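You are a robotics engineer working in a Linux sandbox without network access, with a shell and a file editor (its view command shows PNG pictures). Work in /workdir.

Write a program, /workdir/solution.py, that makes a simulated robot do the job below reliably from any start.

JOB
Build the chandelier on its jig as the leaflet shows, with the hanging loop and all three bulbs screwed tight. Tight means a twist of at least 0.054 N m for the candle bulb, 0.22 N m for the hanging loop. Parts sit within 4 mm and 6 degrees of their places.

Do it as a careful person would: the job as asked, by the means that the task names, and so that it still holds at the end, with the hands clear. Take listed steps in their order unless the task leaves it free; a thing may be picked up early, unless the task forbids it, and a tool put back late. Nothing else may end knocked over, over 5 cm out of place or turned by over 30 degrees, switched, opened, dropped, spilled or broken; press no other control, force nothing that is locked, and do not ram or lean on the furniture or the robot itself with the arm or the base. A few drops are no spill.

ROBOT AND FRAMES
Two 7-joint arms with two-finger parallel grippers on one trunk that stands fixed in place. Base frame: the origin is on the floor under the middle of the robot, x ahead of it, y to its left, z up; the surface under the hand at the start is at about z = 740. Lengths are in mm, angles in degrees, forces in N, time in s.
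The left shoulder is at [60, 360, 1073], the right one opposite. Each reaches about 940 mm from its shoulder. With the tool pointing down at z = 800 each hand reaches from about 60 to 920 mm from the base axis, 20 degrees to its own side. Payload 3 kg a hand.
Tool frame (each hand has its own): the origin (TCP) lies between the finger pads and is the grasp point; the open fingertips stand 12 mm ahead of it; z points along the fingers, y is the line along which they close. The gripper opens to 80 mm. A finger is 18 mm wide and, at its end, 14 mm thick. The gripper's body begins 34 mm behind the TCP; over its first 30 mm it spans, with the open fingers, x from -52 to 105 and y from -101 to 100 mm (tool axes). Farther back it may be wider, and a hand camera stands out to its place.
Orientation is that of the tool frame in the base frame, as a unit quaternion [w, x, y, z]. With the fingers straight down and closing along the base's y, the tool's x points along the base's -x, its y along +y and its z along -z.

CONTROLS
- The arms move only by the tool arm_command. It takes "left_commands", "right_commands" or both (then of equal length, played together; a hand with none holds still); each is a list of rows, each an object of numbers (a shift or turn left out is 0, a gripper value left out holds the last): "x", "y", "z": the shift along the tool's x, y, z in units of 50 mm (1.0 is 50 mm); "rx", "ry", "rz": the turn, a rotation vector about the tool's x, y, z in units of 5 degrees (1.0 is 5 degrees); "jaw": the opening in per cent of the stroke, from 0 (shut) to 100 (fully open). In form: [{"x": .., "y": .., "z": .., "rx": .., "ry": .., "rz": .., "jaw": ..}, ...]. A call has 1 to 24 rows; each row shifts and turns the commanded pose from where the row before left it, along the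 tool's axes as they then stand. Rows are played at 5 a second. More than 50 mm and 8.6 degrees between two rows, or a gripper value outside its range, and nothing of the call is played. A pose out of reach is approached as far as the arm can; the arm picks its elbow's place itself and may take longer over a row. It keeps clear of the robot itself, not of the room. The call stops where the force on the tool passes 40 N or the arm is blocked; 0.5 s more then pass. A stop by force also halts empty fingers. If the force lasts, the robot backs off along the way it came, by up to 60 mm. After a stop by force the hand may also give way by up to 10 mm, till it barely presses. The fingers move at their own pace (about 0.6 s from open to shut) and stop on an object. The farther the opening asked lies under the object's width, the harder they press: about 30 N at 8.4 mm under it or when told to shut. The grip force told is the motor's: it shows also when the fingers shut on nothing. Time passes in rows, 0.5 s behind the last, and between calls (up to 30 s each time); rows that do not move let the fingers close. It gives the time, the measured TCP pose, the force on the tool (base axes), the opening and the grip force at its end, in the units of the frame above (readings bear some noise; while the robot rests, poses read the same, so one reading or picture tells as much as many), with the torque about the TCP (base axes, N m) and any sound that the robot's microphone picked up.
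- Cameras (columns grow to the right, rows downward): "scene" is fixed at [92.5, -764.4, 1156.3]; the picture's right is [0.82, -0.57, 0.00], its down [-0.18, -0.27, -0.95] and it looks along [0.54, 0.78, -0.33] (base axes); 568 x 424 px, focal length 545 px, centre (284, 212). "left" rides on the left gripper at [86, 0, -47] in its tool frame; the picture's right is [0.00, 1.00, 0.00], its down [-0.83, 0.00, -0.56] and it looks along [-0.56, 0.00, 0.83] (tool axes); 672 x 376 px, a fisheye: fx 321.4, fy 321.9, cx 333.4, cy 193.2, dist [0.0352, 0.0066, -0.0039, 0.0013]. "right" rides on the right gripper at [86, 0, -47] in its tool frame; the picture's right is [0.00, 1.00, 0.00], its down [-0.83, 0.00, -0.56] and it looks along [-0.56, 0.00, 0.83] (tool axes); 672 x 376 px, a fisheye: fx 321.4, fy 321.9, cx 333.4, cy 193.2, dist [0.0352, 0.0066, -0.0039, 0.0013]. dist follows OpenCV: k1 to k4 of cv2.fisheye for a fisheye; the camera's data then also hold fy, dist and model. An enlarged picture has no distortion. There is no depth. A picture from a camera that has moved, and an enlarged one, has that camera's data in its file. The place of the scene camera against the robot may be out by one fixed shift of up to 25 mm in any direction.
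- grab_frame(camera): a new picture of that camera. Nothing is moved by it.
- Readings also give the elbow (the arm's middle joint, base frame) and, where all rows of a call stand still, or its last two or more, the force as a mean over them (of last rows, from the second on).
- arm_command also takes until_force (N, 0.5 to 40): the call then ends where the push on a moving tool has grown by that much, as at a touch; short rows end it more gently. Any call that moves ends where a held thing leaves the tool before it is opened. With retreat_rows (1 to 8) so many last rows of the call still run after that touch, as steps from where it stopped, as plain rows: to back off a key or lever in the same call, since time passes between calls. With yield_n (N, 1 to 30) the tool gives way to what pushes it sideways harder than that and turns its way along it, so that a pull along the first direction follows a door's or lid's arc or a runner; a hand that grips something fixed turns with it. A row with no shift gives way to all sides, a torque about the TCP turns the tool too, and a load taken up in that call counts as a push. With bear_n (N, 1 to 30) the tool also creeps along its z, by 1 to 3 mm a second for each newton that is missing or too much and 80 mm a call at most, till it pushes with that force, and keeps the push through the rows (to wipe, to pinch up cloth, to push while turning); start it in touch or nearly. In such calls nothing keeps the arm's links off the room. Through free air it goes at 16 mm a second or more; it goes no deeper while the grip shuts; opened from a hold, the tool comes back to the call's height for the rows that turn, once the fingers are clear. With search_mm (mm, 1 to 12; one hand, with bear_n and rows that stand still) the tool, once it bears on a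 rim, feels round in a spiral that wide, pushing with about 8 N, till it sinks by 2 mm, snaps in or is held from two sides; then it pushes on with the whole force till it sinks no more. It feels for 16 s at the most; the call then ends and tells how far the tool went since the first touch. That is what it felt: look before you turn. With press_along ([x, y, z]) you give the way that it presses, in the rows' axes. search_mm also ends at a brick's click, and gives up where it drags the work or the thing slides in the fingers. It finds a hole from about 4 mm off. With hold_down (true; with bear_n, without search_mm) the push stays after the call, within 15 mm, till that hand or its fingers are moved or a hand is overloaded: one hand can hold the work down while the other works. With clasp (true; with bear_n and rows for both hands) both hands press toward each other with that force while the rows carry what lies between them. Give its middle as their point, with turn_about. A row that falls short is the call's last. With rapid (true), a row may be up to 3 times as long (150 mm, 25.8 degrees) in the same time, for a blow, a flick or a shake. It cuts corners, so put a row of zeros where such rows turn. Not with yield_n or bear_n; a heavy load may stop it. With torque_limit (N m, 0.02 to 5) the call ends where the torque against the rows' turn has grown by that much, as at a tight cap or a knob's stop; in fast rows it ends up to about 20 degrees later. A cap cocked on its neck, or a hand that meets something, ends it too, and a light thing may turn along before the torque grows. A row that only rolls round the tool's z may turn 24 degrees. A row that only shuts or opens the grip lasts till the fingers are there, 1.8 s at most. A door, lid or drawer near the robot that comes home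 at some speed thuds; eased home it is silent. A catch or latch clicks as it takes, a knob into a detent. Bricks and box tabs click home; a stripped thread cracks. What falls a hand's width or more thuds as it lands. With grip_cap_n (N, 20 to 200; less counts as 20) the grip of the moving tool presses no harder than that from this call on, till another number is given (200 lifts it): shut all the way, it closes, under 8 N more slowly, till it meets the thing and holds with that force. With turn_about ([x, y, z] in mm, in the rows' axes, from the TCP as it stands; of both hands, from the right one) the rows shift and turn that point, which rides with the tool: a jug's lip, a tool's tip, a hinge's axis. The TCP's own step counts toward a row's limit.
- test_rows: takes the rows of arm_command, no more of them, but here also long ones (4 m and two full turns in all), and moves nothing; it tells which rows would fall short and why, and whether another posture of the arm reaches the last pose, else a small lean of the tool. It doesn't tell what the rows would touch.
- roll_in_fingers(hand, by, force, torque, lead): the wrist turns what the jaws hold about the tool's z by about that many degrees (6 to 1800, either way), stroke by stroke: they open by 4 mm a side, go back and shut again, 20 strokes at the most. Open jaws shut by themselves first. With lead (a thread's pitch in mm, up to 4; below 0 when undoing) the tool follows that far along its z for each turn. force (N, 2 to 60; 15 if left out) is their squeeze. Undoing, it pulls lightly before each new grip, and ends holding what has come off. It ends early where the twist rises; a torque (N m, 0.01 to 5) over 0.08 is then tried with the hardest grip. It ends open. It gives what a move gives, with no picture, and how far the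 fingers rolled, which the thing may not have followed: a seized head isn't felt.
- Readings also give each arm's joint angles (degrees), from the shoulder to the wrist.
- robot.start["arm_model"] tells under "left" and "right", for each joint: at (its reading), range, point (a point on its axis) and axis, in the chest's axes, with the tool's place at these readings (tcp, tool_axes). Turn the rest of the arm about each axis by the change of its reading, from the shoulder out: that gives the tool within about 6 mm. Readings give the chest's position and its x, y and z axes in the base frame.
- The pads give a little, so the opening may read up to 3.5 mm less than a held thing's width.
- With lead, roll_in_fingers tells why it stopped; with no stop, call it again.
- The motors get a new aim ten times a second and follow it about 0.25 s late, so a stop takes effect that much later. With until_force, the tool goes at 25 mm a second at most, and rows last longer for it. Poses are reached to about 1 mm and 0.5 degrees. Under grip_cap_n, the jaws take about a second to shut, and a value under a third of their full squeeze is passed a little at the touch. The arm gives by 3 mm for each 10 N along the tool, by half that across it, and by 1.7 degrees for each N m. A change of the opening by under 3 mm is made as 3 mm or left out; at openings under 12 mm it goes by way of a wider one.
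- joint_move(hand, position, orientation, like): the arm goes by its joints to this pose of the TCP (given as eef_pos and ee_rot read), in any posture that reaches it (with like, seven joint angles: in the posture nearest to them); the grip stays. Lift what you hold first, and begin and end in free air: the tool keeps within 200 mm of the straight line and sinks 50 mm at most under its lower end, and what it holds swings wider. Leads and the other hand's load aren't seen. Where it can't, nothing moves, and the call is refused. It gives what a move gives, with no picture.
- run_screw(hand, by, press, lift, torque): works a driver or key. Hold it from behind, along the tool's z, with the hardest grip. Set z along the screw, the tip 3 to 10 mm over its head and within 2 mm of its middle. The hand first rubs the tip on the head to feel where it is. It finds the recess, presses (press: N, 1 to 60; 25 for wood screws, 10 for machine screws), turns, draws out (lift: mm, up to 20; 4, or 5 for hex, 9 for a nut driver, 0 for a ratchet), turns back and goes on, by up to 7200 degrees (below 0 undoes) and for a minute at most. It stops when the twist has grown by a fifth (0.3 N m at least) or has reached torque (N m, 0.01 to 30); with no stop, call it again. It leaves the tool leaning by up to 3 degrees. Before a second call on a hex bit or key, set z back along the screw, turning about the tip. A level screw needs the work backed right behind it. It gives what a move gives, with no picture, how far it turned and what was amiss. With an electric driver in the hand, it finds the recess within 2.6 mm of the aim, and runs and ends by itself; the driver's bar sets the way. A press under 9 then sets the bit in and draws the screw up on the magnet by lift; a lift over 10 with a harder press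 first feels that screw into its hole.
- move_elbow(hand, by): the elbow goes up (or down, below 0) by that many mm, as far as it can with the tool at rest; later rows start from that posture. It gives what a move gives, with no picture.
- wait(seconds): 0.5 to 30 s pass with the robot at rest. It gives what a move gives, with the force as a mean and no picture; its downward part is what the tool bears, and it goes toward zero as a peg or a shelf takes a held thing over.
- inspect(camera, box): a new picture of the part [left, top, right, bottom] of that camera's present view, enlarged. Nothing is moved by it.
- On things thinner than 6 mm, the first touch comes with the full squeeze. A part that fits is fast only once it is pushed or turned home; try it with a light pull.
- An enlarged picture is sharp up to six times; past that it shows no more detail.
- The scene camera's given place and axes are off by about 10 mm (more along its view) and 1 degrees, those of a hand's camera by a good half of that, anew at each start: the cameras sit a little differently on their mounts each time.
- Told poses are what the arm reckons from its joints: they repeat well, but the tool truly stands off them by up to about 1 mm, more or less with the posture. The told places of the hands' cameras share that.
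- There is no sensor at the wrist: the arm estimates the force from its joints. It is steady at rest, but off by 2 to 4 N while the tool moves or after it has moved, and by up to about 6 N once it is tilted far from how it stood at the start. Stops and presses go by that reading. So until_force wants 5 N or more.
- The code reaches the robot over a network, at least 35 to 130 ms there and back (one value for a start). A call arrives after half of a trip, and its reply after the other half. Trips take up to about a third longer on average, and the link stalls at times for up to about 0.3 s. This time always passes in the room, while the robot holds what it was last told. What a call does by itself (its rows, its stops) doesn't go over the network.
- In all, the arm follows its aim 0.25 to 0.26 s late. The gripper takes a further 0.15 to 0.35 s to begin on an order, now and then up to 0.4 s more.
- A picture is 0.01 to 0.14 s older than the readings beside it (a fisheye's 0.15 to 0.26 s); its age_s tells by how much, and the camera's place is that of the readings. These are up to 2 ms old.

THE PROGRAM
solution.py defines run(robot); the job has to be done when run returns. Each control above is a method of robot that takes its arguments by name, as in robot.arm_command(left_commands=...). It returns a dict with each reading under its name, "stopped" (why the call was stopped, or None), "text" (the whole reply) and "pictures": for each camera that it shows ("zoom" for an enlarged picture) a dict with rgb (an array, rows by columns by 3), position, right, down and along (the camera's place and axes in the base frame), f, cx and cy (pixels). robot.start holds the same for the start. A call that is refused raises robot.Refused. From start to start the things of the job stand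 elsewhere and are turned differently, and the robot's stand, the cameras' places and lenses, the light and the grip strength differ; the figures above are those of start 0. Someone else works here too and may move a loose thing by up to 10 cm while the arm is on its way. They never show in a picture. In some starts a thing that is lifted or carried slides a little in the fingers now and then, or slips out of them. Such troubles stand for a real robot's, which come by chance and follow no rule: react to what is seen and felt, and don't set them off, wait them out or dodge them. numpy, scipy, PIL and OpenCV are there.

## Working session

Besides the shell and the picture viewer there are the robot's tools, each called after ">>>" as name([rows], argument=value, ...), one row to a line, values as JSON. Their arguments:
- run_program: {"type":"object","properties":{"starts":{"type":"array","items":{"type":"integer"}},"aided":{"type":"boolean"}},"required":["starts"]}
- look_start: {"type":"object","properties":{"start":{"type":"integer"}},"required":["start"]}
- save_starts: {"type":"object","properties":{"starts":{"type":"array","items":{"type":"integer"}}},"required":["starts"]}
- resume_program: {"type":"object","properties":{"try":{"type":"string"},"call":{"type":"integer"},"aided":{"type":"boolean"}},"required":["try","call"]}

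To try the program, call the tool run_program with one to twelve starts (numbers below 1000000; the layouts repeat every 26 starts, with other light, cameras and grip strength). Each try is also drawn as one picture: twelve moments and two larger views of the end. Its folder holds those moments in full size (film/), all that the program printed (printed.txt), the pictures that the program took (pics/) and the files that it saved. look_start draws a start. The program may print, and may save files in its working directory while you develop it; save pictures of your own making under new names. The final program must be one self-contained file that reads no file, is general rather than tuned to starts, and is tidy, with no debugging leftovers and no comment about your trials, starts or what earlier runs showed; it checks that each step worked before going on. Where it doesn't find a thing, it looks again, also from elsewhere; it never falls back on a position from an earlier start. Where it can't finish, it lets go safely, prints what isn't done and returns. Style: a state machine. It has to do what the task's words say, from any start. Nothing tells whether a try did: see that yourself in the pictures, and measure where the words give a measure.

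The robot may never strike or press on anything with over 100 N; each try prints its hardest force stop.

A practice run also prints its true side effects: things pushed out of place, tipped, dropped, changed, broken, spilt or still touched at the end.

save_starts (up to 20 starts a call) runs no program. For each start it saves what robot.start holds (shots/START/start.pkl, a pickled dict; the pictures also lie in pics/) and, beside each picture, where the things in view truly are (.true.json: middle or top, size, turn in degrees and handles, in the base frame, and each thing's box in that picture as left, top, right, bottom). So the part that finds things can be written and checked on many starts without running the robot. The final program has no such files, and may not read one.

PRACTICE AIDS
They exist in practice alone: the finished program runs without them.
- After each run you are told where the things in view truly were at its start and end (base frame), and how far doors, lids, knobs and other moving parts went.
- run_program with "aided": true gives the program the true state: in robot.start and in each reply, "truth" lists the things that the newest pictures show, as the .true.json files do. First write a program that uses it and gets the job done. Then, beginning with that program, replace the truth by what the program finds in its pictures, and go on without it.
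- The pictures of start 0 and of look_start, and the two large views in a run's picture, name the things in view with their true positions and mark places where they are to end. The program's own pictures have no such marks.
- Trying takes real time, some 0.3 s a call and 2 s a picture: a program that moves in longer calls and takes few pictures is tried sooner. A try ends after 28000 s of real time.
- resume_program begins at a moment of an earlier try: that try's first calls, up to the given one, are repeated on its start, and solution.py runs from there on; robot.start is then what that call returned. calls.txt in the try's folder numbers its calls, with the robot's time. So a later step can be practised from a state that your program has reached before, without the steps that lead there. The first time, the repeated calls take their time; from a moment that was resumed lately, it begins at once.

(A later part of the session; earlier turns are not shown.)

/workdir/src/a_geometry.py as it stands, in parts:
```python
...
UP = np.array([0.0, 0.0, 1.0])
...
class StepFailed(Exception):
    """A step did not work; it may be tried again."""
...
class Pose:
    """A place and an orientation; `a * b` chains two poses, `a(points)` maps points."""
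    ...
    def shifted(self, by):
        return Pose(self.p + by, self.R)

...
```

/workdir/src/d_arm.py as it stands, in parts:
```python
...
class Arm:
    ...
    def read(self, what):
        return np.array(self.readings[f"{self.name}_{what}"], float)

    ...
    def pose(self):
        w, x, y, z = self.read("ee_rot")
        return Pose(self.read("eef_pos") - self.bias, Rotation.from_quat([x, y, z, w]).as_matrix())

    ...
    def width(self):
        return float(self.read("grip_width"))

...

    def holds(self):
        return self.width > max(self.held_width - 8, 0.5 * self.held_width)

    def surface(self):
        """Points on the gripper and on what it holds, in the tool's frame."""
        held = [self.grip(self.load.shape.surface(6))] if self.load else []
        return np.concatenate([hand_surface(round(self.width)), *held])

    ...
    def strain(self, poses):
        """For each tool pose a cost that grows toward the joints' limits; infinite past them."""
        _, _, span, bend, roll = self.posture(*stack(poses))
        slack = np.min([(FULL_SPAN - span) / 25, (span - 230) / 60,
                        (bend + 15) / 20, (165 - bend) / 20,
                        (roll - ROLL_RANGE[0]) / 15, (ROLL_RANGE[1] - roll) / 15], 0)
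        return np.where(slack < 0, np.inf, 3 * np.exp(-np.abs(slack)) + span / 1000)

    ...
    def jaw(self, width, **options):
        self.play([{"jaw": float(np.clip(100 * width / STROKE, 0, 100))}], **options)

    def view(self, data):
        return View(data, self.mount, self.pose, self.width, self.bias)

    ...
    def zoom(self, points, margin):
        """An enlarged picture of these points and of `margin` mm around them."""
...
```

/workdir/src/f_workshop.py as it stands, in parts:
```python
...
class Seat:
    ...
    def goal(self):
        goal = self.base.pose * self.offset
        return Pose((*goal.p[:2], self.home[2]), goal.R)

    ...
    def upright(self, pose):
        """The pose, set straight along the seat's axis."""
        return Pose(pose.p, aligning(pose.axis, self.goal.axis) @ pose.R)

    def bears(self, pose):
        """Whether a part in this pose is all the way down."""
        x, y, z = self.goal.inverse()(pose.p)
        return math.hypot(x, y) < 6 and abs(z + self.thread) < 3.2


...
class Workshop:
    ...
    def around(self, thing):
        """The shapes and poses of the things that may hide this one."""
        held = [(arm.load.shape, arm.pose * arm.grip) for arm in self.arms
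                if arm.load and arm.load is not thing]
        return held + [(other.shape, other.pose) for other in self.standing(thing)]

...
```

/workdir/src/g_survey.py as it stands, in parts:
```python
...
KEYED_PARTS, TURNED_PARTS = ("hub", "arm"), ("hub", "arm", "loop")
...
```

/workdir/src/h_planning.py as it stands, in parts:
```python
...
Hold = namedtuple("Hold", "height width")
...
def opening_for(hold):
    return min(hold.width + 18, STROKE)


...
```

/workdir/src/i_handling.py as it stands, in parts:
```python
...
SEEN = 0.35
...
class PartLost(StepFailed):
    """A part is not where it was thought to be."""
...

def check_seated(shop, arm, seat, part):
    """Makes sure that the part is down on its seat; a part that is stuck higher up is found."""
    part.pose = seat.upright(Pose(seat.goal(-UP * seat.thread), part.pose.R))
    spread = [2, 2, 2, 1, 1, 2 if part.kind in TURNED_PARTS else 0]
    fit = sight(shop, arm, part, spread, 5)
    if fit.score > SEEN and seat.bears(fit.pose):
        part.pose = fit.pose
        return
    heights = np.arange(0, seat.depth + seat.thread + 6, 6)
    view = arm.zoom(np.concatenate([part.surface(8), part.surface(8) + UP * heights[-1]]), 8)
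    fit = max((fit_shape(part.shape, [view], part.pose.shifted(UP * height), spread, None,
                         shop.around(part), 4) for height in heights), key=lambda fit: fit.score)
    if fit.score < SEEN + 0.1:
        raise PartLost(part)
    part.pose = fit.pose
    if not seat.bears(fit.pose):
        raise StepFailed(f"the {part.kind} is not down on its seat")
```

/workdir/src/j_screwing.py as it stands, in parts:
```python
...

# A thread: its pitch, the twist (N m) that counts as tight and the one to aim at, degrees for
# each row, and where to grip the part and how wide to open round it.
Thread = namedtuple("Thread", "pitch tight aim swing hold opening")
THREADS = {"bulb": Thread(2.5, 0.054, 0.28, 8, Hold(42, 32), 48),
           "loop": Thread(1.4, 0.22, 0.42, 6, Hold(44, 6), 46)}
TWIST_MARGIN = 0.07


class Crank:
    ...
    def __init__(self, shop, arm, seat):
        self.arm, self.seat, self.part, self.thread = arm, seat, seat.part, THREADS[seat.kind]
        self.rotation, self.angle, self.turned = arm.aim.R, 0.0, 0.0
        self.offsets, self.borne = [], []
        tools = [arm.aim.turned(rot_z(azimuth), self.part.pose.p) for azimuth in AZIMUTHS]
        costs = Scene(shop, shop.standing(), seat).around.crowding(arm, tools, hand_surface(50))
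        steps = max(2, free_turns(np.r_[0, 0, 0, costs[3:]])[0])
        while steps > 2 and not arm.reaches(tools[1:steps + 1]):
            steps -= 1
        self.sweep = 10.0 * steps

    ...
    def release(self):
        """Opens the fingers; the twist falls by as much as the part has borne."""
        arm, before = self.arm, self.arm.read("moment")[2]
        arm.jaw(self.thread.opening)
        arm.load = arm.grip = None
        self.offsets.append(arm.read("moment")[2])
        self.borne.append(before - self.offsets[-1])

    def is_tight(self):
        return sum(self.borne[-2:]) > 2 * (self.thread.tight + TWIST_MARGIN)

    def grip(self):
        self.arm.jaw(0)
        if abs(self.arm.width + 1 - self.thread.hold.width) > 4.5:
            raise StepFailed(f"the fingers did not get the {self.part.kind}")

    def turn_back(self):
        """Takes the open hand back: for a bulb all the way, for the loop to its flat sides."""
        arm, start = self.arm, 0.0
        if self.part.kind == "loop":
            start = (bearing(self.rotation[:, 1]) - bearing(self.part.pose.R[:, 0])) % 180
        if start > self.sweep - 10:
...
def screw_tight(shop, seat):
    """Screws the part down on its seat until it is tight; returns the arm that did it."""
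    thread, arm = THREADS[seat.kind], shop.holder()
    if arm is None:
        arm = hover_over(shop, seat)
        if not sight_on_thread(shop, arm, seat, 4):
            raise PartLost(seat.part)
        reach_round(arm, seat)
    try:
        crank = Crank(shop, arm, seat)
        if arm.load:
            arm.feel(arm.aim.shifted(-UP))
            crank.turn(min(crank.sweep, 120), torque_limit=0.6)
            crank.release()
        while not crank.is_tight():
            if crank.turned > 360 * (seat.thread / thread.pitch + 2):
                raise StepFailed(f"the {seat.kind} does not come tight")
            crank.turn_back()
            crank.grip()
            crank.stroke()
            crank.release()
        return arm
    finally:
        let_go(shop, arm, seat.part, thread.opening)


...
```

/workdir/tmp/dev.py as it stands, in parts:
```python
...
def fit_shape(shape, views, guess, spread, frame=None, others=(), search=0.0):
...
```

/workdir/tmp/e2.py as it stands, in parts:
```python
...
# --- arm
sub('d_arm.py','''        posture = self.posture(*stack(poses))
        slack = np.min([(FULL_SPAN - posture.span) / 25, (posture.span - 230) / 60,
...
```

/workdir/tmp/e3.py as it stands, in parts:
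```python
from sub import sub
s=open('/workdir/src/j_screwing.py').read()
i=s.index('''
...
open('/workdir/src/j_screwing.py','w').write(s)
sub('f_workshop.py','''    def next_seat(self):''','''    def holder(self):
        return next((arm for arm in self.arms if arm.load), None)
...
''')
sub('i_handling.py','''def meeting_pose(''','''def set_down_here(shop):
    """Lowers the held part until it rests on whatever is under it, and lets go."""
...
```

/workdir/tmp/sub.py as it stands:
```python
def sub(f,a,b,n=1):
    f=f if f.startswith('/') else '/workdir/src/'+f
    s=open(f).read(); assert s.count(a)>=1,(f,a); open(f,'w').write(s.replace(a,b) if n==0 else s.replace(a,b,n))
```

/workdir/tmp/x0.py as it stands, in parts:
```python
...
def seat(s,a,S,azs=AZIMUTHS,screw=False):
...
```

```bash
cd /workdir/tmp && cat > e1.py <<'E'
from sub import sub
# tightness
sub('j_screwing.py','''# A thread: its pitch, the twist (N m) that counts as tight and the one to aim at, degrees for
# each row, and where to grip the part and how wide to open round it.
Thread = namedtuple("Thread", "pitch tight aim swing hold opening")
THREADS = {"bulb": Thread(2.5, 0.054, 0.28, 8, Hold(42, 32), 48),
           "loop": Thread(1.4, 0.22, 0.42, 6, Hold(44, 6), 46)}
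TWIST_MARGIN = 0.07
''','''# A thread: its pitch, the twist (N m) to read for it to be surely tight and the one to aim at,
# degrees for each row, and where to grip the part and how wide to open round it.
Thread = namedtuple("Thread", "pitch tight aim swing hold opening")
THREADS = {"bulb": Thread(2.5, 0.19, 0.28, 8, Hold(42, 32), 48),
           "loop": Thread(1.4, 0.3, 0.42, 6, Hold(44, 6), 46)}
MOST_STROKES = 70
''')
sub('j_screwing.py','''        self.offsets, self.borne = [], []
''','''        self.offsets, self.borne, self.gained = [], [], [0.0]
''')
sub('j_screwing.py','''        self.borne.append(before - self.offsets[-1])

    def is_tight(self):
        return sum(self.borne[-2:]) > 2 * (self.thread.tight + TWIST_MARGIN)

    def grip(self):
        self.arm.jaw(0)
        if abs(self.arm.width + 1 - self.thread.hold.width) > 4.5:
''','''        self.borne.append(before - self.offsets[-1])
        self.gained.append(self.turned)

    def is_tight(self):
        """Whether the part has borne the twist twice running, and has hardly turned any more."""
        firm = sum(twist > self.thread.tight for twist in self.borne[-2:])
        return firm == 2 and self.gained[-1] - self.gained[-2] < min(45, self.sweep - 3)

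    def is_hopeless(self):
        turns = self.seat.thread / self.thread.pitch
        return self.turned > 360 * (turns + 2) or len(self.borne) > MOST_STROKES

    def grip(self):
        if not self.arm.shut_on(self.thread.hold.width):
''')
sub('j_screwing.py','''            if crank.turned > 360 * (seat.thread / thread.pitch + 2):''','''            if crank.is_hopeless():''')
# grip
sub('d_arm.py','''    def holds(self):
        return self.width > max(self.held_width - 8, 0.5 * self.held_width)
''','''    def squeezes(self):
        return self.read("finger_force") > 5

    def holds(self):
        return self.squeezes() and self.width > max(self.held_width - 8, 0.5 * self.held_width)
''')
sub('d_arm.py','''    def view(self, data):''','''    def shut_on(self, width):
        """Shuts the fingers; tells whether they have got something of this width."""
        for _ in range(3):
            self.jaw(0)
            if self.squeezes():
                return abs(self.width + 1 - width) < 4.5
        return False

    def view(self, data):''')
sub('i_handling.py','''    arm.jaw(0)
    if abs(arm.width + 1 - hold.width) > 4.5:
        arm.jaw(opening_for(hold))''','''    if not arm.shut_on(hold.width):
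        arm.jaw(opening_for(hold))''')
# strain
sub('d_arm.py','''        """For each tool pose a cost that grows toward the joints' limits; infinite past them."""''',
'''        """For each tool pose a cost that grows toward the joints' limits.

        At their very edge it is too high to plan with, yet finite; past them it is infinite.
        """''')
sub('d_arm.py','''        return np.where(slack < 0, np.inf, 3 * np.exp(-np.abs(slack)) + span / 1000)''',
'''        return np.select([slack < -0.12, slack < 0], [np.inf, 1000.0],
                         3 * np.exp(-np.abs(slack)) + span / 1000)''')
# seat check
sub('f_workshop.py','''        return math.hypot(x, y) < 6 and abs(z + self.thread) < 3.2''',
'''        return math.hypot(x, y) < 12 and -3.2 < z + self.thread < (2.5 if self.thread else 3.2)''')
s=open('../src/i_handling.py').read()
i=s.index('def check_seated')
s=s[:i]+'''def check_seated(shop, arm, seat, part):
    """Makes sure that the part is down on its seat; a part that is stuck higher up is found."""
    part.pose = seat.upright(Pose(seat.goal(-UP * seat.thread), part.pose.R))
    spread, points = [3, 3, 2, 1, 1, 2 if part.kind in TURNED_PARTS else 0], part.surface(8)
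    for heights in np.arange(0, seat.thread + 4, 3), np.arange(0, seat.depth + seat.thread + 6, 5):
        view = arm.zoom(np.concatenate([points, points + UP * heights[-1]]), 12)
        fit = max((fit_shape(part.shape, [view], part.pose.shifted(UP * height), spread, None,
                             shop.around(part), 6) for height in heights), key=lambda fit: fit.score)
        if fit.score > SEEN and seat.bears(fit.pose):
            part.pose = fit.pose
            return
    if fit.score < SEEN + 0.1:
        raise PartLost(part)
    part.pose = fit.pose
    raise StepFailed(f"the {part.kind} is not down on its seat")
'''
open('../src/i_handling.py','w').write(s)
E
python3 e1.py; cat sub.py; grep -n "strain(" ../src/*.py; cat ../src/b_shapes.py
```

```text
def sub(f,a,b,n=1):
    f=f if f.startswith('/') else '/workdir/src/'+f
    s=open(f).read(); assert s.count(a)>=1,(f,a); open(f,'w').write(s.replace(a,b) if n==0 else s.replace(a,b,n))
../src/d_arm.py:91:    def strain(self, poses):
../src/e_room.py:55:        costs = arm.strain(poses)
../src/e_room.py:117:        if np.isfinite(arm.strain(poses[1:])).all():
../src/g_calibration.py:24:        if camera.axis[2] < -0.6 and arm.strain([stance])[0] < 2.5:
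../src/h_planning.py:126:        return best_of(costs + 0.2 * arm.strain(raised), tools)
../src/h_planning.py:145:            costs += 0.2 * drops + 0.2 * arm.strain([tool.shifted(UP * (seat.depth + 45))
# ---------------------------------------------------------------------------------------------
# Shapes
# ---------------------------------------------------------------------------------------------

def dotted(a, b, spacing):
    count = max(1, round(np.linalg.norm(b - a) / spacing))
    points = a + np.outer((np.arange(count) + 0.5) / count, b - a)
    return points, np.tile(unit(b - a), (count, 1))


def rim(polygon, spacing):
    """Points all round a polygon, its corners among them."""
    return np.concatenate([np.linspace(a, b, math.ceil(np.linalg.norm(b - a) / spacing), False)
                           for a, b in zip(polygon, np.roll(polygon, -1, 0))])


def circle(count):
    around = np.linspace(0, 2 * np.pi, count, False)
    return np.c_[np.cos(around), np.sin(around), 0 * around]


class Lathe:
    """A solid of revolution about z; its (radius, z) profile runs counter-clockwise."""
    CELL = 0.2

    def __init__(self, profile, creases=(), pose=None):
        self.profile = np.array(profile, float)
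        self.creases = creases
        self.pose = pose or Pose()
        self.low = self.profile[:, 1].min() - 1
        cells = (self.profile - [0, self.low]) / self.CELL
        mask = np.zeros(cells.max(0).astype(int)[::-1] + 8, np.uint8)
        cv2.fillPoly(mask, [np.round(cells).astype(np.int32)], 1)
        self.mask = cv2.erode(mask, np.ones((5, 5), np.uint8)) > 0
        step = np.roll(self.profile, -1, 0) - self.profile
        self.normals = unit(np.c_[step[:, 1], -step[:, 0]])

    def contains(self, points):
        row = ((points[..., 2] - self.low) / self.CELL + 0.5).astype(int)
        col = (np.hypot(points[..., 0], points[..., 1]) / self.CELL + 0.5).astype(int)
        rows, cols = self.mask.shape
        return self.mask[np.clip(row, 0, rows - 1), np.clip(col, 0, cols - 1)]

    def surface(self, spacing):
        return np.concatenate([r * circle(math.ceil(2 * np.pi * r / spacing) + 1) + UP * z
                               for r, z in rim(self.profile, spacing)])

    def outline(self, eye, spacing):
        """Points and tangents of the limbs and creases that face `eye`."""
        found = []
        reach, toward = math.hypot(eye[0], eye[1]), math.atan2(eye[1], eye[0])
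        for i, (r, z) in enumerate(self.profile):
            r_next, z_next = self.profile[(i + 1) % len(self.profile)]
            nr, nz = self.normals[i]
            if abs(nr) * reach > 1e-6 and r + r_next > 0:
                cosine = (nr * r - nz * (eye[2] - z)) / (nr * reach)
                for side in (-1, 1) if abs(cosine) < 1 else ():
                    out = heading(math.degrees(toward + side * math.acos(cosine)))
                    found.append(dotted(out * r + UP * z, out * r_next + UP * z_next, spacing))
            if r > 0:
                out = circle(max(8, int(2 * np.pi * r / spacing)))
                before, after = (n[0] * (out @ eye - r) + n[1] * (eye[2] - z) > 0
                                 for n in (self.normals[i - 1], self.normals[i]))
                out = out[before | after if i in self.creases else before ^ after]
                found.append((out * r + UP * z, np.cross(UP, out)))
        return found


class Prism:
    """A convex, counter-clockwise polygon drawn out along z."""

    def __init__(self, polygon, low, high, pose=None):
        self.polygon = np.array(polygon, float)
        self.low, self.high = low, high
        self.pose = pose or Pose()
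        step = np.roll(self.polygon, -1, 0) - self.polygon
        self.normals = unit(np.c_[step[:, 1], -step[:, 0]])
        self.offsets = (self.normals * self.polygon).sum(1)

    def contains(self, points):
        within = (points[..., :2] @ self.normals.T < self.offsets - 0.4).all(-1)
        return within & (points[..., 2] > self.low + 0.4) & (points[..., 2] < self.high - 0.4)

    def surface(self, spacing):
        edge = rim(self.polygon, spacing)
        lines = [np.arange(low, high, spacing) for low, high in zip(edge.min(0), edge.max(0))]
        face = np.stack(np.meshgrid(*lines), -1).reshape(-1, 2)
        face = face[(face @ self.normals.T < self.offsets - 1).all(1)]
        levels = np.linspace(self.low, self.high, math.ceil((self.high - self.low) / spacing) + 1)
        layers = [(edge, z) for z in levels] + [(face, self.low), (face, self.high)]
        return np.concatenate([np.c_[flat, np.full(len(flat), z)] for flat, z in layers])

    def outline(self, eye, spacing):
        found = []
        facing = self.normals @ eye[:2] > self.offsets
        for i, a in enumerate(self.polygon):
            b = self.polygon[(i + 1) % len(self.polygon)]
            if facing[i] != facing[i - 1]:
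                found.append(dotted(vec(*a, self.low), vec(*a, self.high), spacing))
            for z, seen in ((self.low, eye[2] < self.low), (self.high, eye[2] > self.high)):
                if seen != facing[i]:
                    found.append(dotted(vec(*a, z), vec(*b, z), spacing))
        return found


class Shape:
    """Solids joined into one part. `bare` solids only hide things and give no edges."""

    def __init__(self, *solids, bare=(), clear=False):
        self.solids, self.bare, self.clear = solids, bare, clear
        self.surfaces = {}
        points = self.surface(8)
        self.middle = (points.min(0) + points.max(0)) / 2
        self.radius = np.linalg.norm(points - self.middle, axis=1).max()

    def surface(self, spacing):
        if spacing not in self.surfaces:
            self.surfaces[spacing] = np.concatenate([solid.pose(solid.surface(spacing))
                                                     for solid in (*self.solids, *self.bare)])
        return self.surfaces[spacing]

    def hides(self, points):
        hidden = np.zeros(points.shape[:-1], bool)
        for solid in (*self.solids, *self.bare):
            hidden |= solid.contains(solid.pose.inverse()(points))
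        return hidden

    def outline(self, eye, spacing):
        points, tangents = [], []
        for solid in self.solids:
            for p, t in solid.outline(solid.pose.inverse()(eye), spacing):
                points.append(solid.pose(p))
                tangents.append(t @ solid.pose.R.T)
        return np.concatenate(points), np.concatenate(tangents)


def tube(inner, outer, height, creases=(3,)):
    return Lathe([(inner, 0), (outer, 0), (outer, height), (inner, height)], creases)


def rod(a, b, radius):
    a, b = np.array(a, float), np.array(b, float)
    length = np.linalg.norm(b - a)
    return Lathe([(0, 0), (radius, 0), (radius, length), (0, length)],
                 pose=Pose(a, aligning(UP, b - a)))


def block(x, y, z, pose=None):
    return Prism([(x[0], y[0]), (x[1], y[0]), (x[1], y[1]), (x[0], y[1])], *z, pose)


def torus(radius, thickness, pose):
    return Lathe(thickness * circle(12)[:, :2] + [radius, 0], pose=pose)


ALONG_X = Pose(R=[[0, 0, 1], [1, 0, 0], [0, 1, 0]])


def fingers(width):
    """The two fingers in the tool's frame."""
    edge = width / 2
    sections = ([(0, -9), (14, -9), (14, 10), (0, 10)],
                [(18, -27), (26, -27), (14, -9), (8, -9)],
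                [(12, -45), (26, -45), (26, -27), (12, -27)])
    solids = []
    for section in sections:
        solids.append(Prism([(edge + y, z) for y, z in section], -10.5, 10.5, ALONG_X))
        solids.append(Prism([(-edge - y, z) for y, z in section[::-1]], -10.5, 10.5, ALONG_X))
    return Shape(*solids)


GRIPPER = Shape(
    Prism([(-34, -21), (-34, 21), (-50, 30), (-112, 33), (-112, -33), (-50, -30)], -103, 103,
          Pose(R=[[0, 1, 0], [0, 0, 1], [1, 0, 0]])),
    block((-53, -30), (-19, 19), (-83, -41)),
    block((71, 109), (-15, 15), (-86, -43)),
    block((28, 80), (-13, 13), (-102, -68)),
    rod((0, 0, -250), (0, 0, -110), 47))

# The forearm's frame lies in the wrist; y points to the robot's middle and z away from the elbow.
FOREARM_LINK = Shape(
    rod((0, -60, 0), (0, 133, 0), 54),
    Prism([(-60, 0), (-60, -280), (70, -280), (120, -160), (133, 0)], -54, 54, ALONG_X))

# The frames of jig and hub lie on the table under the stem; that of any other part in its foot.
HUB_FOOT, NEST_TOP, HUB_TOP, STEM_TOP, POCKET_RADIUS = 30.0, 41.0, 58.0, 213.0, 24.0
ARM_SPAN, POST_TOP, POST_SEAT = 100.0, 110.0, 55.0

PLATE, NEST = block((-65, 65), (-75, 75), (0, 11)), rod((0, 0, 0), (0, 0, NEST_TOP), 50)
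NEST_BLOCKS = [block((41.2, 49), (-15.3, 15.3), (HUB_FOOT, NEST_TOP), Pose(R=rot_z(60 * i)))
               for i in range(6)]
HEXAGON = Prism([46.19 * heading(30 + 60 * i)[:2] for i in range(6)], HUB_FOOT, HUB_TOP)
STEM = Lathe([(0, HUB_TOP), (5, HUB_TOP), (5, STEM_TOP - 17), (4.8, STEM_TOP - 16),
              (4.8, STEM_TOP - 0.8), (4, STEM_TOP), (0, STEM_TOP)])
POST = Lathe([(0, 42), (4, 42), (13, 50), (13, POST_SEAT), (8.9, POST_SEAT), (8.9, 95.7),
              (8.9, 108), (7.9, POST_TOP), (6.7, POST_TOP), (6.7, 98), (0, 98)], (5, 8))
PEG = block((-ARM_SPAN - 7, -ARM_SPAN + 7), (-7, 7), (15, 48))
ARM_BENDS = ([(0, 44), (0, 20)], [(-16, 5), (-38, 5)], [(-51, 14), (-65, 34)], [(-76, 41), (-93, 41)])

SHAPES = {
    "jig": Shape(PLATE, *NEST_BLOCKS, bare=(rod((0, 0, 0), (0, 0, HUB_FOOT + 1), 52),)),
    "jig with hub": Shape(PLATE, HEXAGON, STEM, bare=(NEST,)),
    "hub in jig": Shape(HEXAGON, STEM, bare=(NEST,)),
    "hub": Shape(HEXAGON, STEM),
    "rack": Shape(block((-117, -83), (-97, 97), (0, 38)), block((-38, -18), (-97, 97), (0, 8))),
    "strip": Shape(block((-20, 20), (-95, 95), (0, 15))),
    "leaflet": Shape(Prism([(0, -210), (2, -210), (2, 210), (0, 210)], 4, 305, Pose(R=rot_y(29.5)))),
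    "arm": Shape(POST, PEG, *(rod((a[0], 0, a[1]), (b[0], 0, b[1]), 4.2) for a, b in ARM_BENDS)),
    "cover": Shape(Lathe([(5.5, 0), (41, 0), (41, 1.7), (35, 8.4), (24, 13.9), (12, 16.4), (12, 30),
                          (5.5, 30)], (6, 7))),
    "column": Shape(tube(5.5, 11, 75)),
    "collar": Shape(Lathe([(6.5, 0), (10, 0), (15, 3), (18, 8), (18, 16), (15, 21), (10, 24),
                           (6.5, 24)], (7,))),
    "loop": Shape(Lathe([(6.6, 0), (13, 0), (13, 14.2), (11, 18.2), (0, 18.2), (0, 13), (5.3, 13),
                         (5.3, 1.3)], (0, 1, 7)), torus(14, 3, Pose((0, 0, 33.4), rot_y(90)))),
    "cup": Shape(Lathe([(9.4, 0), (29, 0), (30, 1), (30, 13.8), (29.8, 13.8), (27.8, 3.4),
                        (9.4, 3.4)], (3, 6))),
    "sleeve": Shape(Lathe([(9.3, 0), (12.5, 0), (12.5, 51), (10.3, 51), (9.3, 50)], (2, 4))),
    "bulb": Shape(Lathe([(0, 0), (3, 0), (5.3, 2), (5.3, 14), (6.6, 14), (9.3, 20), (14, 29),
                         (16, 36.5), (16, 47), (13.3, 56), (7.5, 62), (2, 64), (0, 64)], (1,))),
    "shade": Shape(Lathe([(0, 0), (27, 0), (27, 110), (0, 110)]), clear=True),
}
```

```bash
cd /workdir && python3 build.py dev.py full.py && cat tmp/full.py | head -5; cat build.py
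```

```text
2540 lines
def _state(self):
    s=self.shop
    return dict(things=[(t.kind,t.pose.p,t.pose.R) for t in s.things],seats=[(s.things.index(x.part) if x.part in s.things else None,x.done) for x in s.seats],
      arms=[((a.mount.p,a.mount.R),a.bias,a.parked,a.lane) for a in s.arms],area=s.area,call=COUNT[0]+BASE[0],start={k:v for k,v in START.items()})
BASE=[0]; START={}
import sys,glob
parts=[open(f).read().rstrip('\n')+'\n' for f in sorted(glob.glob('/workdir/src/*.py'))]
parts+=[open('/workdir/tmp/'+f).read() for f in sys.argv[1:]]
src='\n\n'.join(parts)
compile(src,'solution.py','exec')
open('/workdir/solution.py','w').write(src)
print(len(src.split('\n')),'lines')
```

>>> run_program(starts=[52,53,56,57,58,59], aided=true)

```text
start 52: the program ran to its end; ended at 2046 s after 1407 calls; force stops 0; side effects: none; picture: runs/039_start52/film.png
truly, at the start (base frame, mm): chandelier arm middle [617.0, 260.0, 803.0], turned -180.0 degrees; brass cup middle [712.0, 140.0, 747.0], turned 63.0 degrees; candle sleeve middle [559.0, 208.0, 765.0], turned 174.0 degrees; glass shade middle [758.0, 26.0, 795.0], turned 4.0 degrees; chandelier arm middle [617.0, 330.0, 803.0], turned -180.0 degrees; brass cup middle [593.0, 505.0, 747.0], turned -75.0 degrees; candle sleeve middle [411.0, -19.0, 765.0], turned 6.0 degrees; glass shade middle [484.0, -97.0, 795.0], turned -119.0 degrees; chandelier arm middle [617.0, 400.0, 803.0], turned -180.0 degrees; brass cup middle [416.0, 482.0, 747.0], turned 149.0 degrees; candle sleeve middle [477.0, 330.0, 765.0], turned 36.0 degrees; glass shade middle [450.0, -208.0, 795.0], turned 84.0 degrees; hub cover middle [676.0, -363.0, 755.0], turned -179.0 degrees; stem column middle [374.0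, -183.0, 777.0], turned -20.0 degrees; brass collar middle [614.0, -80.0, 752.0], turned 87.0 degrees; candle bulb middle [419.0, 97.0, 756.0], turned -26.0 degrees
truly, at the end (base frame, mm): chandelier arm middle [521.0, -16.0, 818.0], turned -121.0 degrees; brass cup middle [501.0, 159.0, 825.0], turned 63.0 degrees; candle sleeve middle [500.0, 159.0, 847.0], turned 54.0 degrees; glass shade middle [502.0, 159.0, 877.0], turned -145.0 degrees; chandelier arm middle [523.0, 118.0, 819.0], turned 119.0 degrees; brass cup middle [684.0, 52.0, 824.0], turned -123.0 degrees; candle sleeve middle [497.0, -56.0, 847.0], turned 95.0 degrees; glass shade middle [496.0, -55.0, 876.0], turned -178.0 degrees; chandelier arm middle [638.0, 51.0, 818.0], turned 1.0 degrees; brass cup middle [496.0, -56.0, 824.0], turned 70.0 degrees; candle sleeve middle [684.0, 52.0, 846.0], turned 9.0 degrees; glass shade middle [684.0, 52.0, 876.0], turned 14.0 degrees; hub cover middle [560.0, 51.0, 827.0], turned 51.0 degrees; stem column middle [560.0, 50.0, 879.0], turned 139.0 degrees; brass collar middle [560.0, 50.0, 929.0], turned 28.0 degrees; candle bulb middle [497.0, -57.0, 892.0], turned -4.0 degrees
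The chandelier is built.

start 53: the program ran to its end; ended at 2034 s after 1326 calls; force stops 0; side effects: none; picture: runs/039_start53/film.png
truly, at the start (base frame, mm): chandelier arm middle [567.0, 110.0, 803.0], turned -180.0 degrees; brass cup middle [369.0, 11.0, 747.0], turned 30.0 degrees; candle sleeve middle [332.0, 201.0, 765.0], turned 12.0 degrees; glass shade middle [688.0, -592.0, 795.0], turned -78.0 degrees; chandelier arm middle [567.0, 180.0, 803.0], turned -180.0 degrees; brass cup middle [610.0, 33.0, 747.0], turned -95.0 degrees; candle sleeve middle [402.0, 103.0, 765.0], turned 18.0 degrees; glass shade middle [655.0, -374.0, 795.0], turned 56.0 degrees; chandelier arm middle [567.0, 250.0, 803.0], turned -180.0 degrees; brass cup middle [425.0, 187.0, 747.0], turned -9.0 degrees; candle sleeve middle [604.0, 333.0, 765.0], turned 63.0 degrees; glass shade middle [418.0, -501.0, 795.0], turned 67.0 degrees; hub cover middle [645.0, -218.0, 755.0], turned 4.0 degrees; stem column middle [425.0, -256.0, 777.0], turned -31.0 degrees; brass collar middle [562.0, -235.0, 752.0], turned 166.0 degrees; candle bulb middle [483.0, 9.0, 757.0], turned 46.0 degrees
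truly, at the end (base frame, mm): chandelier arm middle [472.0, -33.0, 819.0], turned 120.0 degrees; brass cup middle [448.0, 8.0, 825.0], turned 139.0 degrees; candle sleeve middle [448.0, -207.0, 847.0], turned 64.0 degrees; glass shade middle [635.0, -100.0, 876.0], turned -108.0 degrees; chandelier arm middle [471.0, -166.0, 818.0], turned -121.0 degrees; brass cup middle [448.0, -207.0, 824.0], turned -115.0 degrees; candle sleeve middle [449.0, 7.0, 848.0], turned 107.0 degrees; glass shade middle [448.0, 7.0, 877.0], turned 66.0 degrees; chandelier arm middle [587.0, -99.0, 818.0], turned 0.0 degrees; brass cup middle [634.0, -99.0, 824.0], turned 23.0 degrees; candle sleeve middle [635.0, -99.0, 847.0], turned -25.0 degrees; glass shade middle [447.0, -208.0, 876.0], turned -53.0 degrees; hub cover middle [510.0, -100.0, 827.0], turned 134.0 degrees; stem column middle [510.0, -100.0, 879.0], turned -112.0 degrees; brass collar middle [510.0, -100.0, 929.0], turned -136.0 degrees; candle bulb middle [635.0, -99.0, 892.0], turned 87.0 degrees
R 365 FETCH cover the fingers met something on the way to the cover
R 1061 FETCH bulb there is no room for the hand at the bulb
The chandelier is built.

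start 56: the program ran to its end; ended at 2148 s after 1453 calls; force stops 0; side effects: none; picture: runs/039_start56/film.png
truly, at the start (base frame, mm): chandelier arm middle [667.0, 260.0, 803.0], turned -180.0 degrees; brass cup middle [728.0, 142.0, 747.0], turned 145.0 degrees; candle sleeve middle [724.0, 58.0, 765.0], turned 120.0 degrees; glass shade middle [811.0, -263.0, 795.0], turned -101.0 degrees; chandelier arm middle [667.0, 330.0, 803.0], turned -180.0 degrees; brass cup middle [657.0, 527.0, 747.0], turned 125.0 degrees; candle sleeve middle [559.0, 187.0, 765.0], turned -74.0 degrees; glass shade middle [732.0, -403.0, 795.0], turned 173.0 degrees; chandelier arm middle [667.0, 400.0, 803.0], turned -180.0 degrees; brass cup middle [507.0, 418.0, 747.0], turned -137.0 degrees; candle sleeve middle [607.0, 190.0, 765.0], turned -9.0 degrees; glass shade middle [444.0, -161.0, 795.0], turned 31.0 degrees; hub cover middle [531.0, -326.0, 755.0], turned -159.0 degrees; stem column middle [520.0, -153.0, 777.0], turned 177.0 degrees; brass collar middle [772.0, -151.0, 752.0], turned -82.0 degrees; candle bulb middle [409.0, 13.0, 757.0], turned -46.0 degrees
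truly, at the end (base frame, mm): chandelier arm middle [573.0, 118.0, 819.0], turned 118.0 degrees; brass cup middle [549.0, -57.0, 824.0], turned 9.0 degrees; candle sleeve middle [550.0, 159.0, 847.0], turned -62.0 degrees; glass shade middle [549.0, -57.0, 876.0], turned -171.0 degrees; chandelier arm middle [572.0, -17.0, 818.0], turned -119.0 degrees; brass cup middle [735.0, 51.0, 824.0], turned 147.0 degrees; candle sleeve middle [736.0, 51.0, 846.0], turned -128.0 degrees; glass shade middle [551.0, 159.0, 877.0], turned 23.0 degrees; chandelier arm middle [688.0, 51.0, 818.0], turned 1.0 degrees; brass cup middle [551.0, 158.0, 825.0], turned 74.0 degrees; candle sleeve middle [549.0, -59.0, 846.0], turned -137.0 degrees; glass shade middle [737.0, 51.0, 876.0], turned 21.0 degrees; hub cover middle [610.0, 50.0, 827.0], turned 50.0 degrees; stem column middle [611.0, 50.0, 879.0], turned 177.0 degrees; brass collar middle [611.0, 50.0, 929.0], turned -132.0 degrees; candle bulb middle [736.0, 52.0, 891.0], turned 99.0 degrees
R 863 HAND_OVER bulb the left camera does not see the bulb
R 882 HAND_OVER bulb the left camera does not see the bulb
R 903 HAND_OVER bulb the left camera does not see the bulb
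The chandelier is built.

start 57: the program ran to its end; ended at 2243 s after 1473 calls; force stops 0; side effects: none; picture: runs/039_start57/film.png
truly, at the start (base frame, mm): chandelier arm middle [717.0, 210.0, 803.0], turned -180.0 degrees; brass cup middle [689.0, 130.0, 747.0], turned 119.0 degrees; candle sleeve middle [460.0, 242.0, 765.0], turned 174.0 degrees; glass shade middle [775.0, -457.0, 795.0], turned 132.0 degrees; chandelier arm middle [717.0, 280.0, 803.0], turned -180.0 degrees; brass cup middle [503.0, 64.0, 747.0], turned 76.0 degrees; candle sleeve middle [835.0, 78.0, 765.0], turned -85.0 degrees; glass shade middle [810.0, -109.0, 795.0], turned 11.0 degrees; chandelier arm middle [717.0, 350.0, 803.0], turned -180.0 degrees; brass cup middle [552.0, 381.0, 747.0], turned -41.0 degrees; candle sleeve middle [847.0, 396.0, 765.0], turned 93.0 degrees; glass shade middle [801.0, -267.0, 795.0], turned -5.0 degrees; hub cover middle [579.0, -178.0, 755.0], turned -125.0 degrees; stem column middle [516.0, -71.0, 777.0], turned 138.0 degrees; brass collar middle [743.0, -144.0, 752.0], turned 171.0 degrees; candle bulb middle [863.0, -290.0, 757.0], turned 153.0 degrees
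truly, at the end (base frame, mm): chandelier arm middle [737.0, -1.0, 819.0], turned -1.0 degrees; brass cup middle [596.0, -106.0, 824.0], turned -92.0 degrees; candle sleeve middle [785.0, -1.0, 847.0], turned 83.0 degrees; glass shade middle [598.0, 110.0, 876.0], turned -28.0 degrees; chandelier arm middle [621.0, -66.0, 818.0], turned -121.0 degrees; brass cup middle [784.0, -2.0, 825.0], turned -144.0 degrees; candle sleeve middle [596.0, -107.0, 846.0], turned 23.0 degrees; glass shade middle [595.0, -106.0, 876.0], turned 60.0 degrees; chandelier arm middle [622.0, 68.0, 818.0], turned 119.0 degrees; brass cup middle [599.0, 109.0, 824.0], turned -164.0 degrees; candle sleeve middle [599.0, 109.0, 846.0], turned -119.0 degrees; glass shade middle [785.0, -2.0, 877.0], turned -4.0 degrees; hub cover middle [660.0, 0.0, 827.0], turned -15.0 degrees; stem column middle [660.0, 1.0, 879.0], turned 11.0 degrees; brass collar middle [660.0, 1.0, 929.0], turned 142.0 degrees; candle bulb middle [596.0, -107.0, 891.0], turned -28.0 degrees
R 671 FETCH cup the cup is not where it should be
The chandelier is built.

start 58: the program ran to its end; ended at 2155 s after 1444 calls; force stops 0; side effects: none; picture: runs/039_start58/film.png
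truly, at the start (base frame, mm): chandelier arm middle [667.0, 210.0, 803.0], turned -180.0 degrees; brass cup middle [759.0, 70.0, 747.0], turned -40.0 degrees; candle sleeve middle [508.0, 306.0, 765.0], turned -80.0 degrees; glass shade middle [700.0, -138.0, 795.0], turned 145.0 degrees; chandelier arm middle [667.0, 280.0, 803.0], turned -180.0 degrees; brass cup middle [461.0, -77.0, 747.0], turned -154.0 degrees; candle sleeve middle [480.0, 188.0, 765.0], turned -38.0 degrees; glass shade middle [496.0, -380.0, 795.0], turned 93.0 degrees; chandelier arm middle [667.0, 350.0, 803.0], turned -180.0 degrees; brass cup middle [787.0, 175.0, 747.0], turned 172.0 degrees; candle sleeve middle [441.0, 324.0, 765.0], turned 171.0 degrees; glass shade middle [774.0, -434.0, 795.0], turned 170.0 degrees; hub cover middle [537.0, -235.0, 755.0], turned 53.0 degrees; stem column middle [431.0, -243.0, 777.0], turned -174.0 degrees; brass collar middle [572.0, -378.0, 752.0], turned 40.0 degrees; candle bulb middle [471.0, 112.0, 757.0], turned 67.0 degrees
truly, at the end (base frame, mm): chandelier arm middle [573.0, 68.0, 818.0], turned 118.0 degrees; brass cup middle [545.0, -105.0, 825.0], turned 61.0 degrees; candle sleeve middle [550.0, 110.0, 847.0], turned -169.0 degrees; glass shade middle [544.0, -105.0, 877.0], turned -3.0 degrees; chandelier arm middle [570.0, -66.0, 819.0], turned -121.0 degrees; brass cup middle [734.0, -3.0, 824.0], turned 55.0 degrees; candle sleeve middle [734.0, -2.0, 847.0], turned -167.0 degrees; glass shade middle [734.0, -3.0, 876.0], turned -77.0 degrees; chandelier arm middle [687.0, -2.0, 818.0], turned -1.0 degrees; brass cup middle [550.0, 109.0, 824.0], turned 139.0 degrees; candle sleeve middle [546.0, -105.0, 848.0], turned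 -157.0 degrees; glass shade middle [549.0, 111.0, 876.0], turned 20.0 degrees; hub cover middle [611.0, 0.0, 827.0], turned -148.0 degrees; stem column middle [610.0, 0.0, 879.0], turned 174.0 degrees; brass collar middle [611.0, 0.0, 929.0], turned 97.0 degrees; candle bulb middle [546.0, -106.0, 893.0], turned -116.0 degrees
The chandelier is built.

start 59: the program ran to its end; ended at 2460 s after 1613 calls; force stops 0; side effects: none; picture: runs/039_start59/film.png
truly, at the start (base frame, mm): chandelier arm middle [567.0, 110.0, 803.0], turned -180.0 degrees; brass cup middle [412.0, 122.0, 747.0], turned -28.0 degrees; candle sleeve middle [343.0, -155.0, 765.0], turned -18.0 degrees; glass shade middle [512.0, -238.0, 795.0], turned -44.0 degrees; chandelier arm middle [567.0, 180.0, 803.0], turned -180.0 degrees; brass cup middle [633.0, -86.0, 747.0], turned -163.0 degrees; candle sleeve middle [634.0, -14.0, 765.0], turned -162.0 degrees; glass shade middle [710.0, -370.0, 795.0], turned 96.0 degrees; chandelier arm middle [567.0, 250.0, 803.0], turned -180.0 degrees; brass cup middle [406.0, 270.0, 747.0], turned -19.0 degrees; candle sleeve middle [380.0, 47.0, 765.0], turned 23.0 degrees; glass shade middle [539.0, -563.0, 795.0], turned -38.0 degrees; hub cover middle [402.0, -288.0, 755.0], turned 31.0 degrees; stem column middle [401.0, -192.0, 777.0], turned 34.0 degrees; brass collar middle [662.0, -298.0, 752.0], turned -94.0 degrees; candle bulb middle [743.0, -473.0, 757.0], turned 21.0 degrees
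truly, at the end (base frame, mm): chandelier arm middle [472.0, -33.0, 819.0], turned 120.0 degrees; brass cup middle [633.0, -100.0, 824.0], turned -37.0 degrees; candle sleeve middle [634.0, -100.0, 847.0], turned -167.0 degrees; glass shade middle [545.0, -299.0, 783.0], turned -173.0 degrees; chandelier arm middle [470.0, -166.0, 818.0], turned -121.0 degrees; brass cup middle [446.0, -206.0, 824.0], turned -123.0 degrees; candle sleeve middle [449.0, 7.0, 848.0], turned -142.0 degrees; glass shade middle [633.0, -100.0, 876.0], turned 126.0 degrees; chandelier arm middle [587.0, -100.0, 818.0], turned 0.0 degrees; brass cup middle [448.0, 7.0, 825.0], turned -38.0 degrees; candle sleeve middle [446.0, -206.0, 847.0], turned -146.0 degrees; glass shade middle [448.0, 7.0, 877.0], turned 151.0 degrees; hub cover middle [510.0, -100.0, 827.0], turned 61.0 degrees; stem column middle [510.0, -100.0, 879.0], turned 55.0 degrees; brass collar middle [510.0, -100.0, 929.0], turned -144.0 degrees; candle bulb middle [634.0, -100.0, 892.0], turned 86.0 degrees
R 1356 INSERT shade the right arm did not get through: stopped in row 5 (right h
Stopped: not found: shade. Not done: shade.
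```

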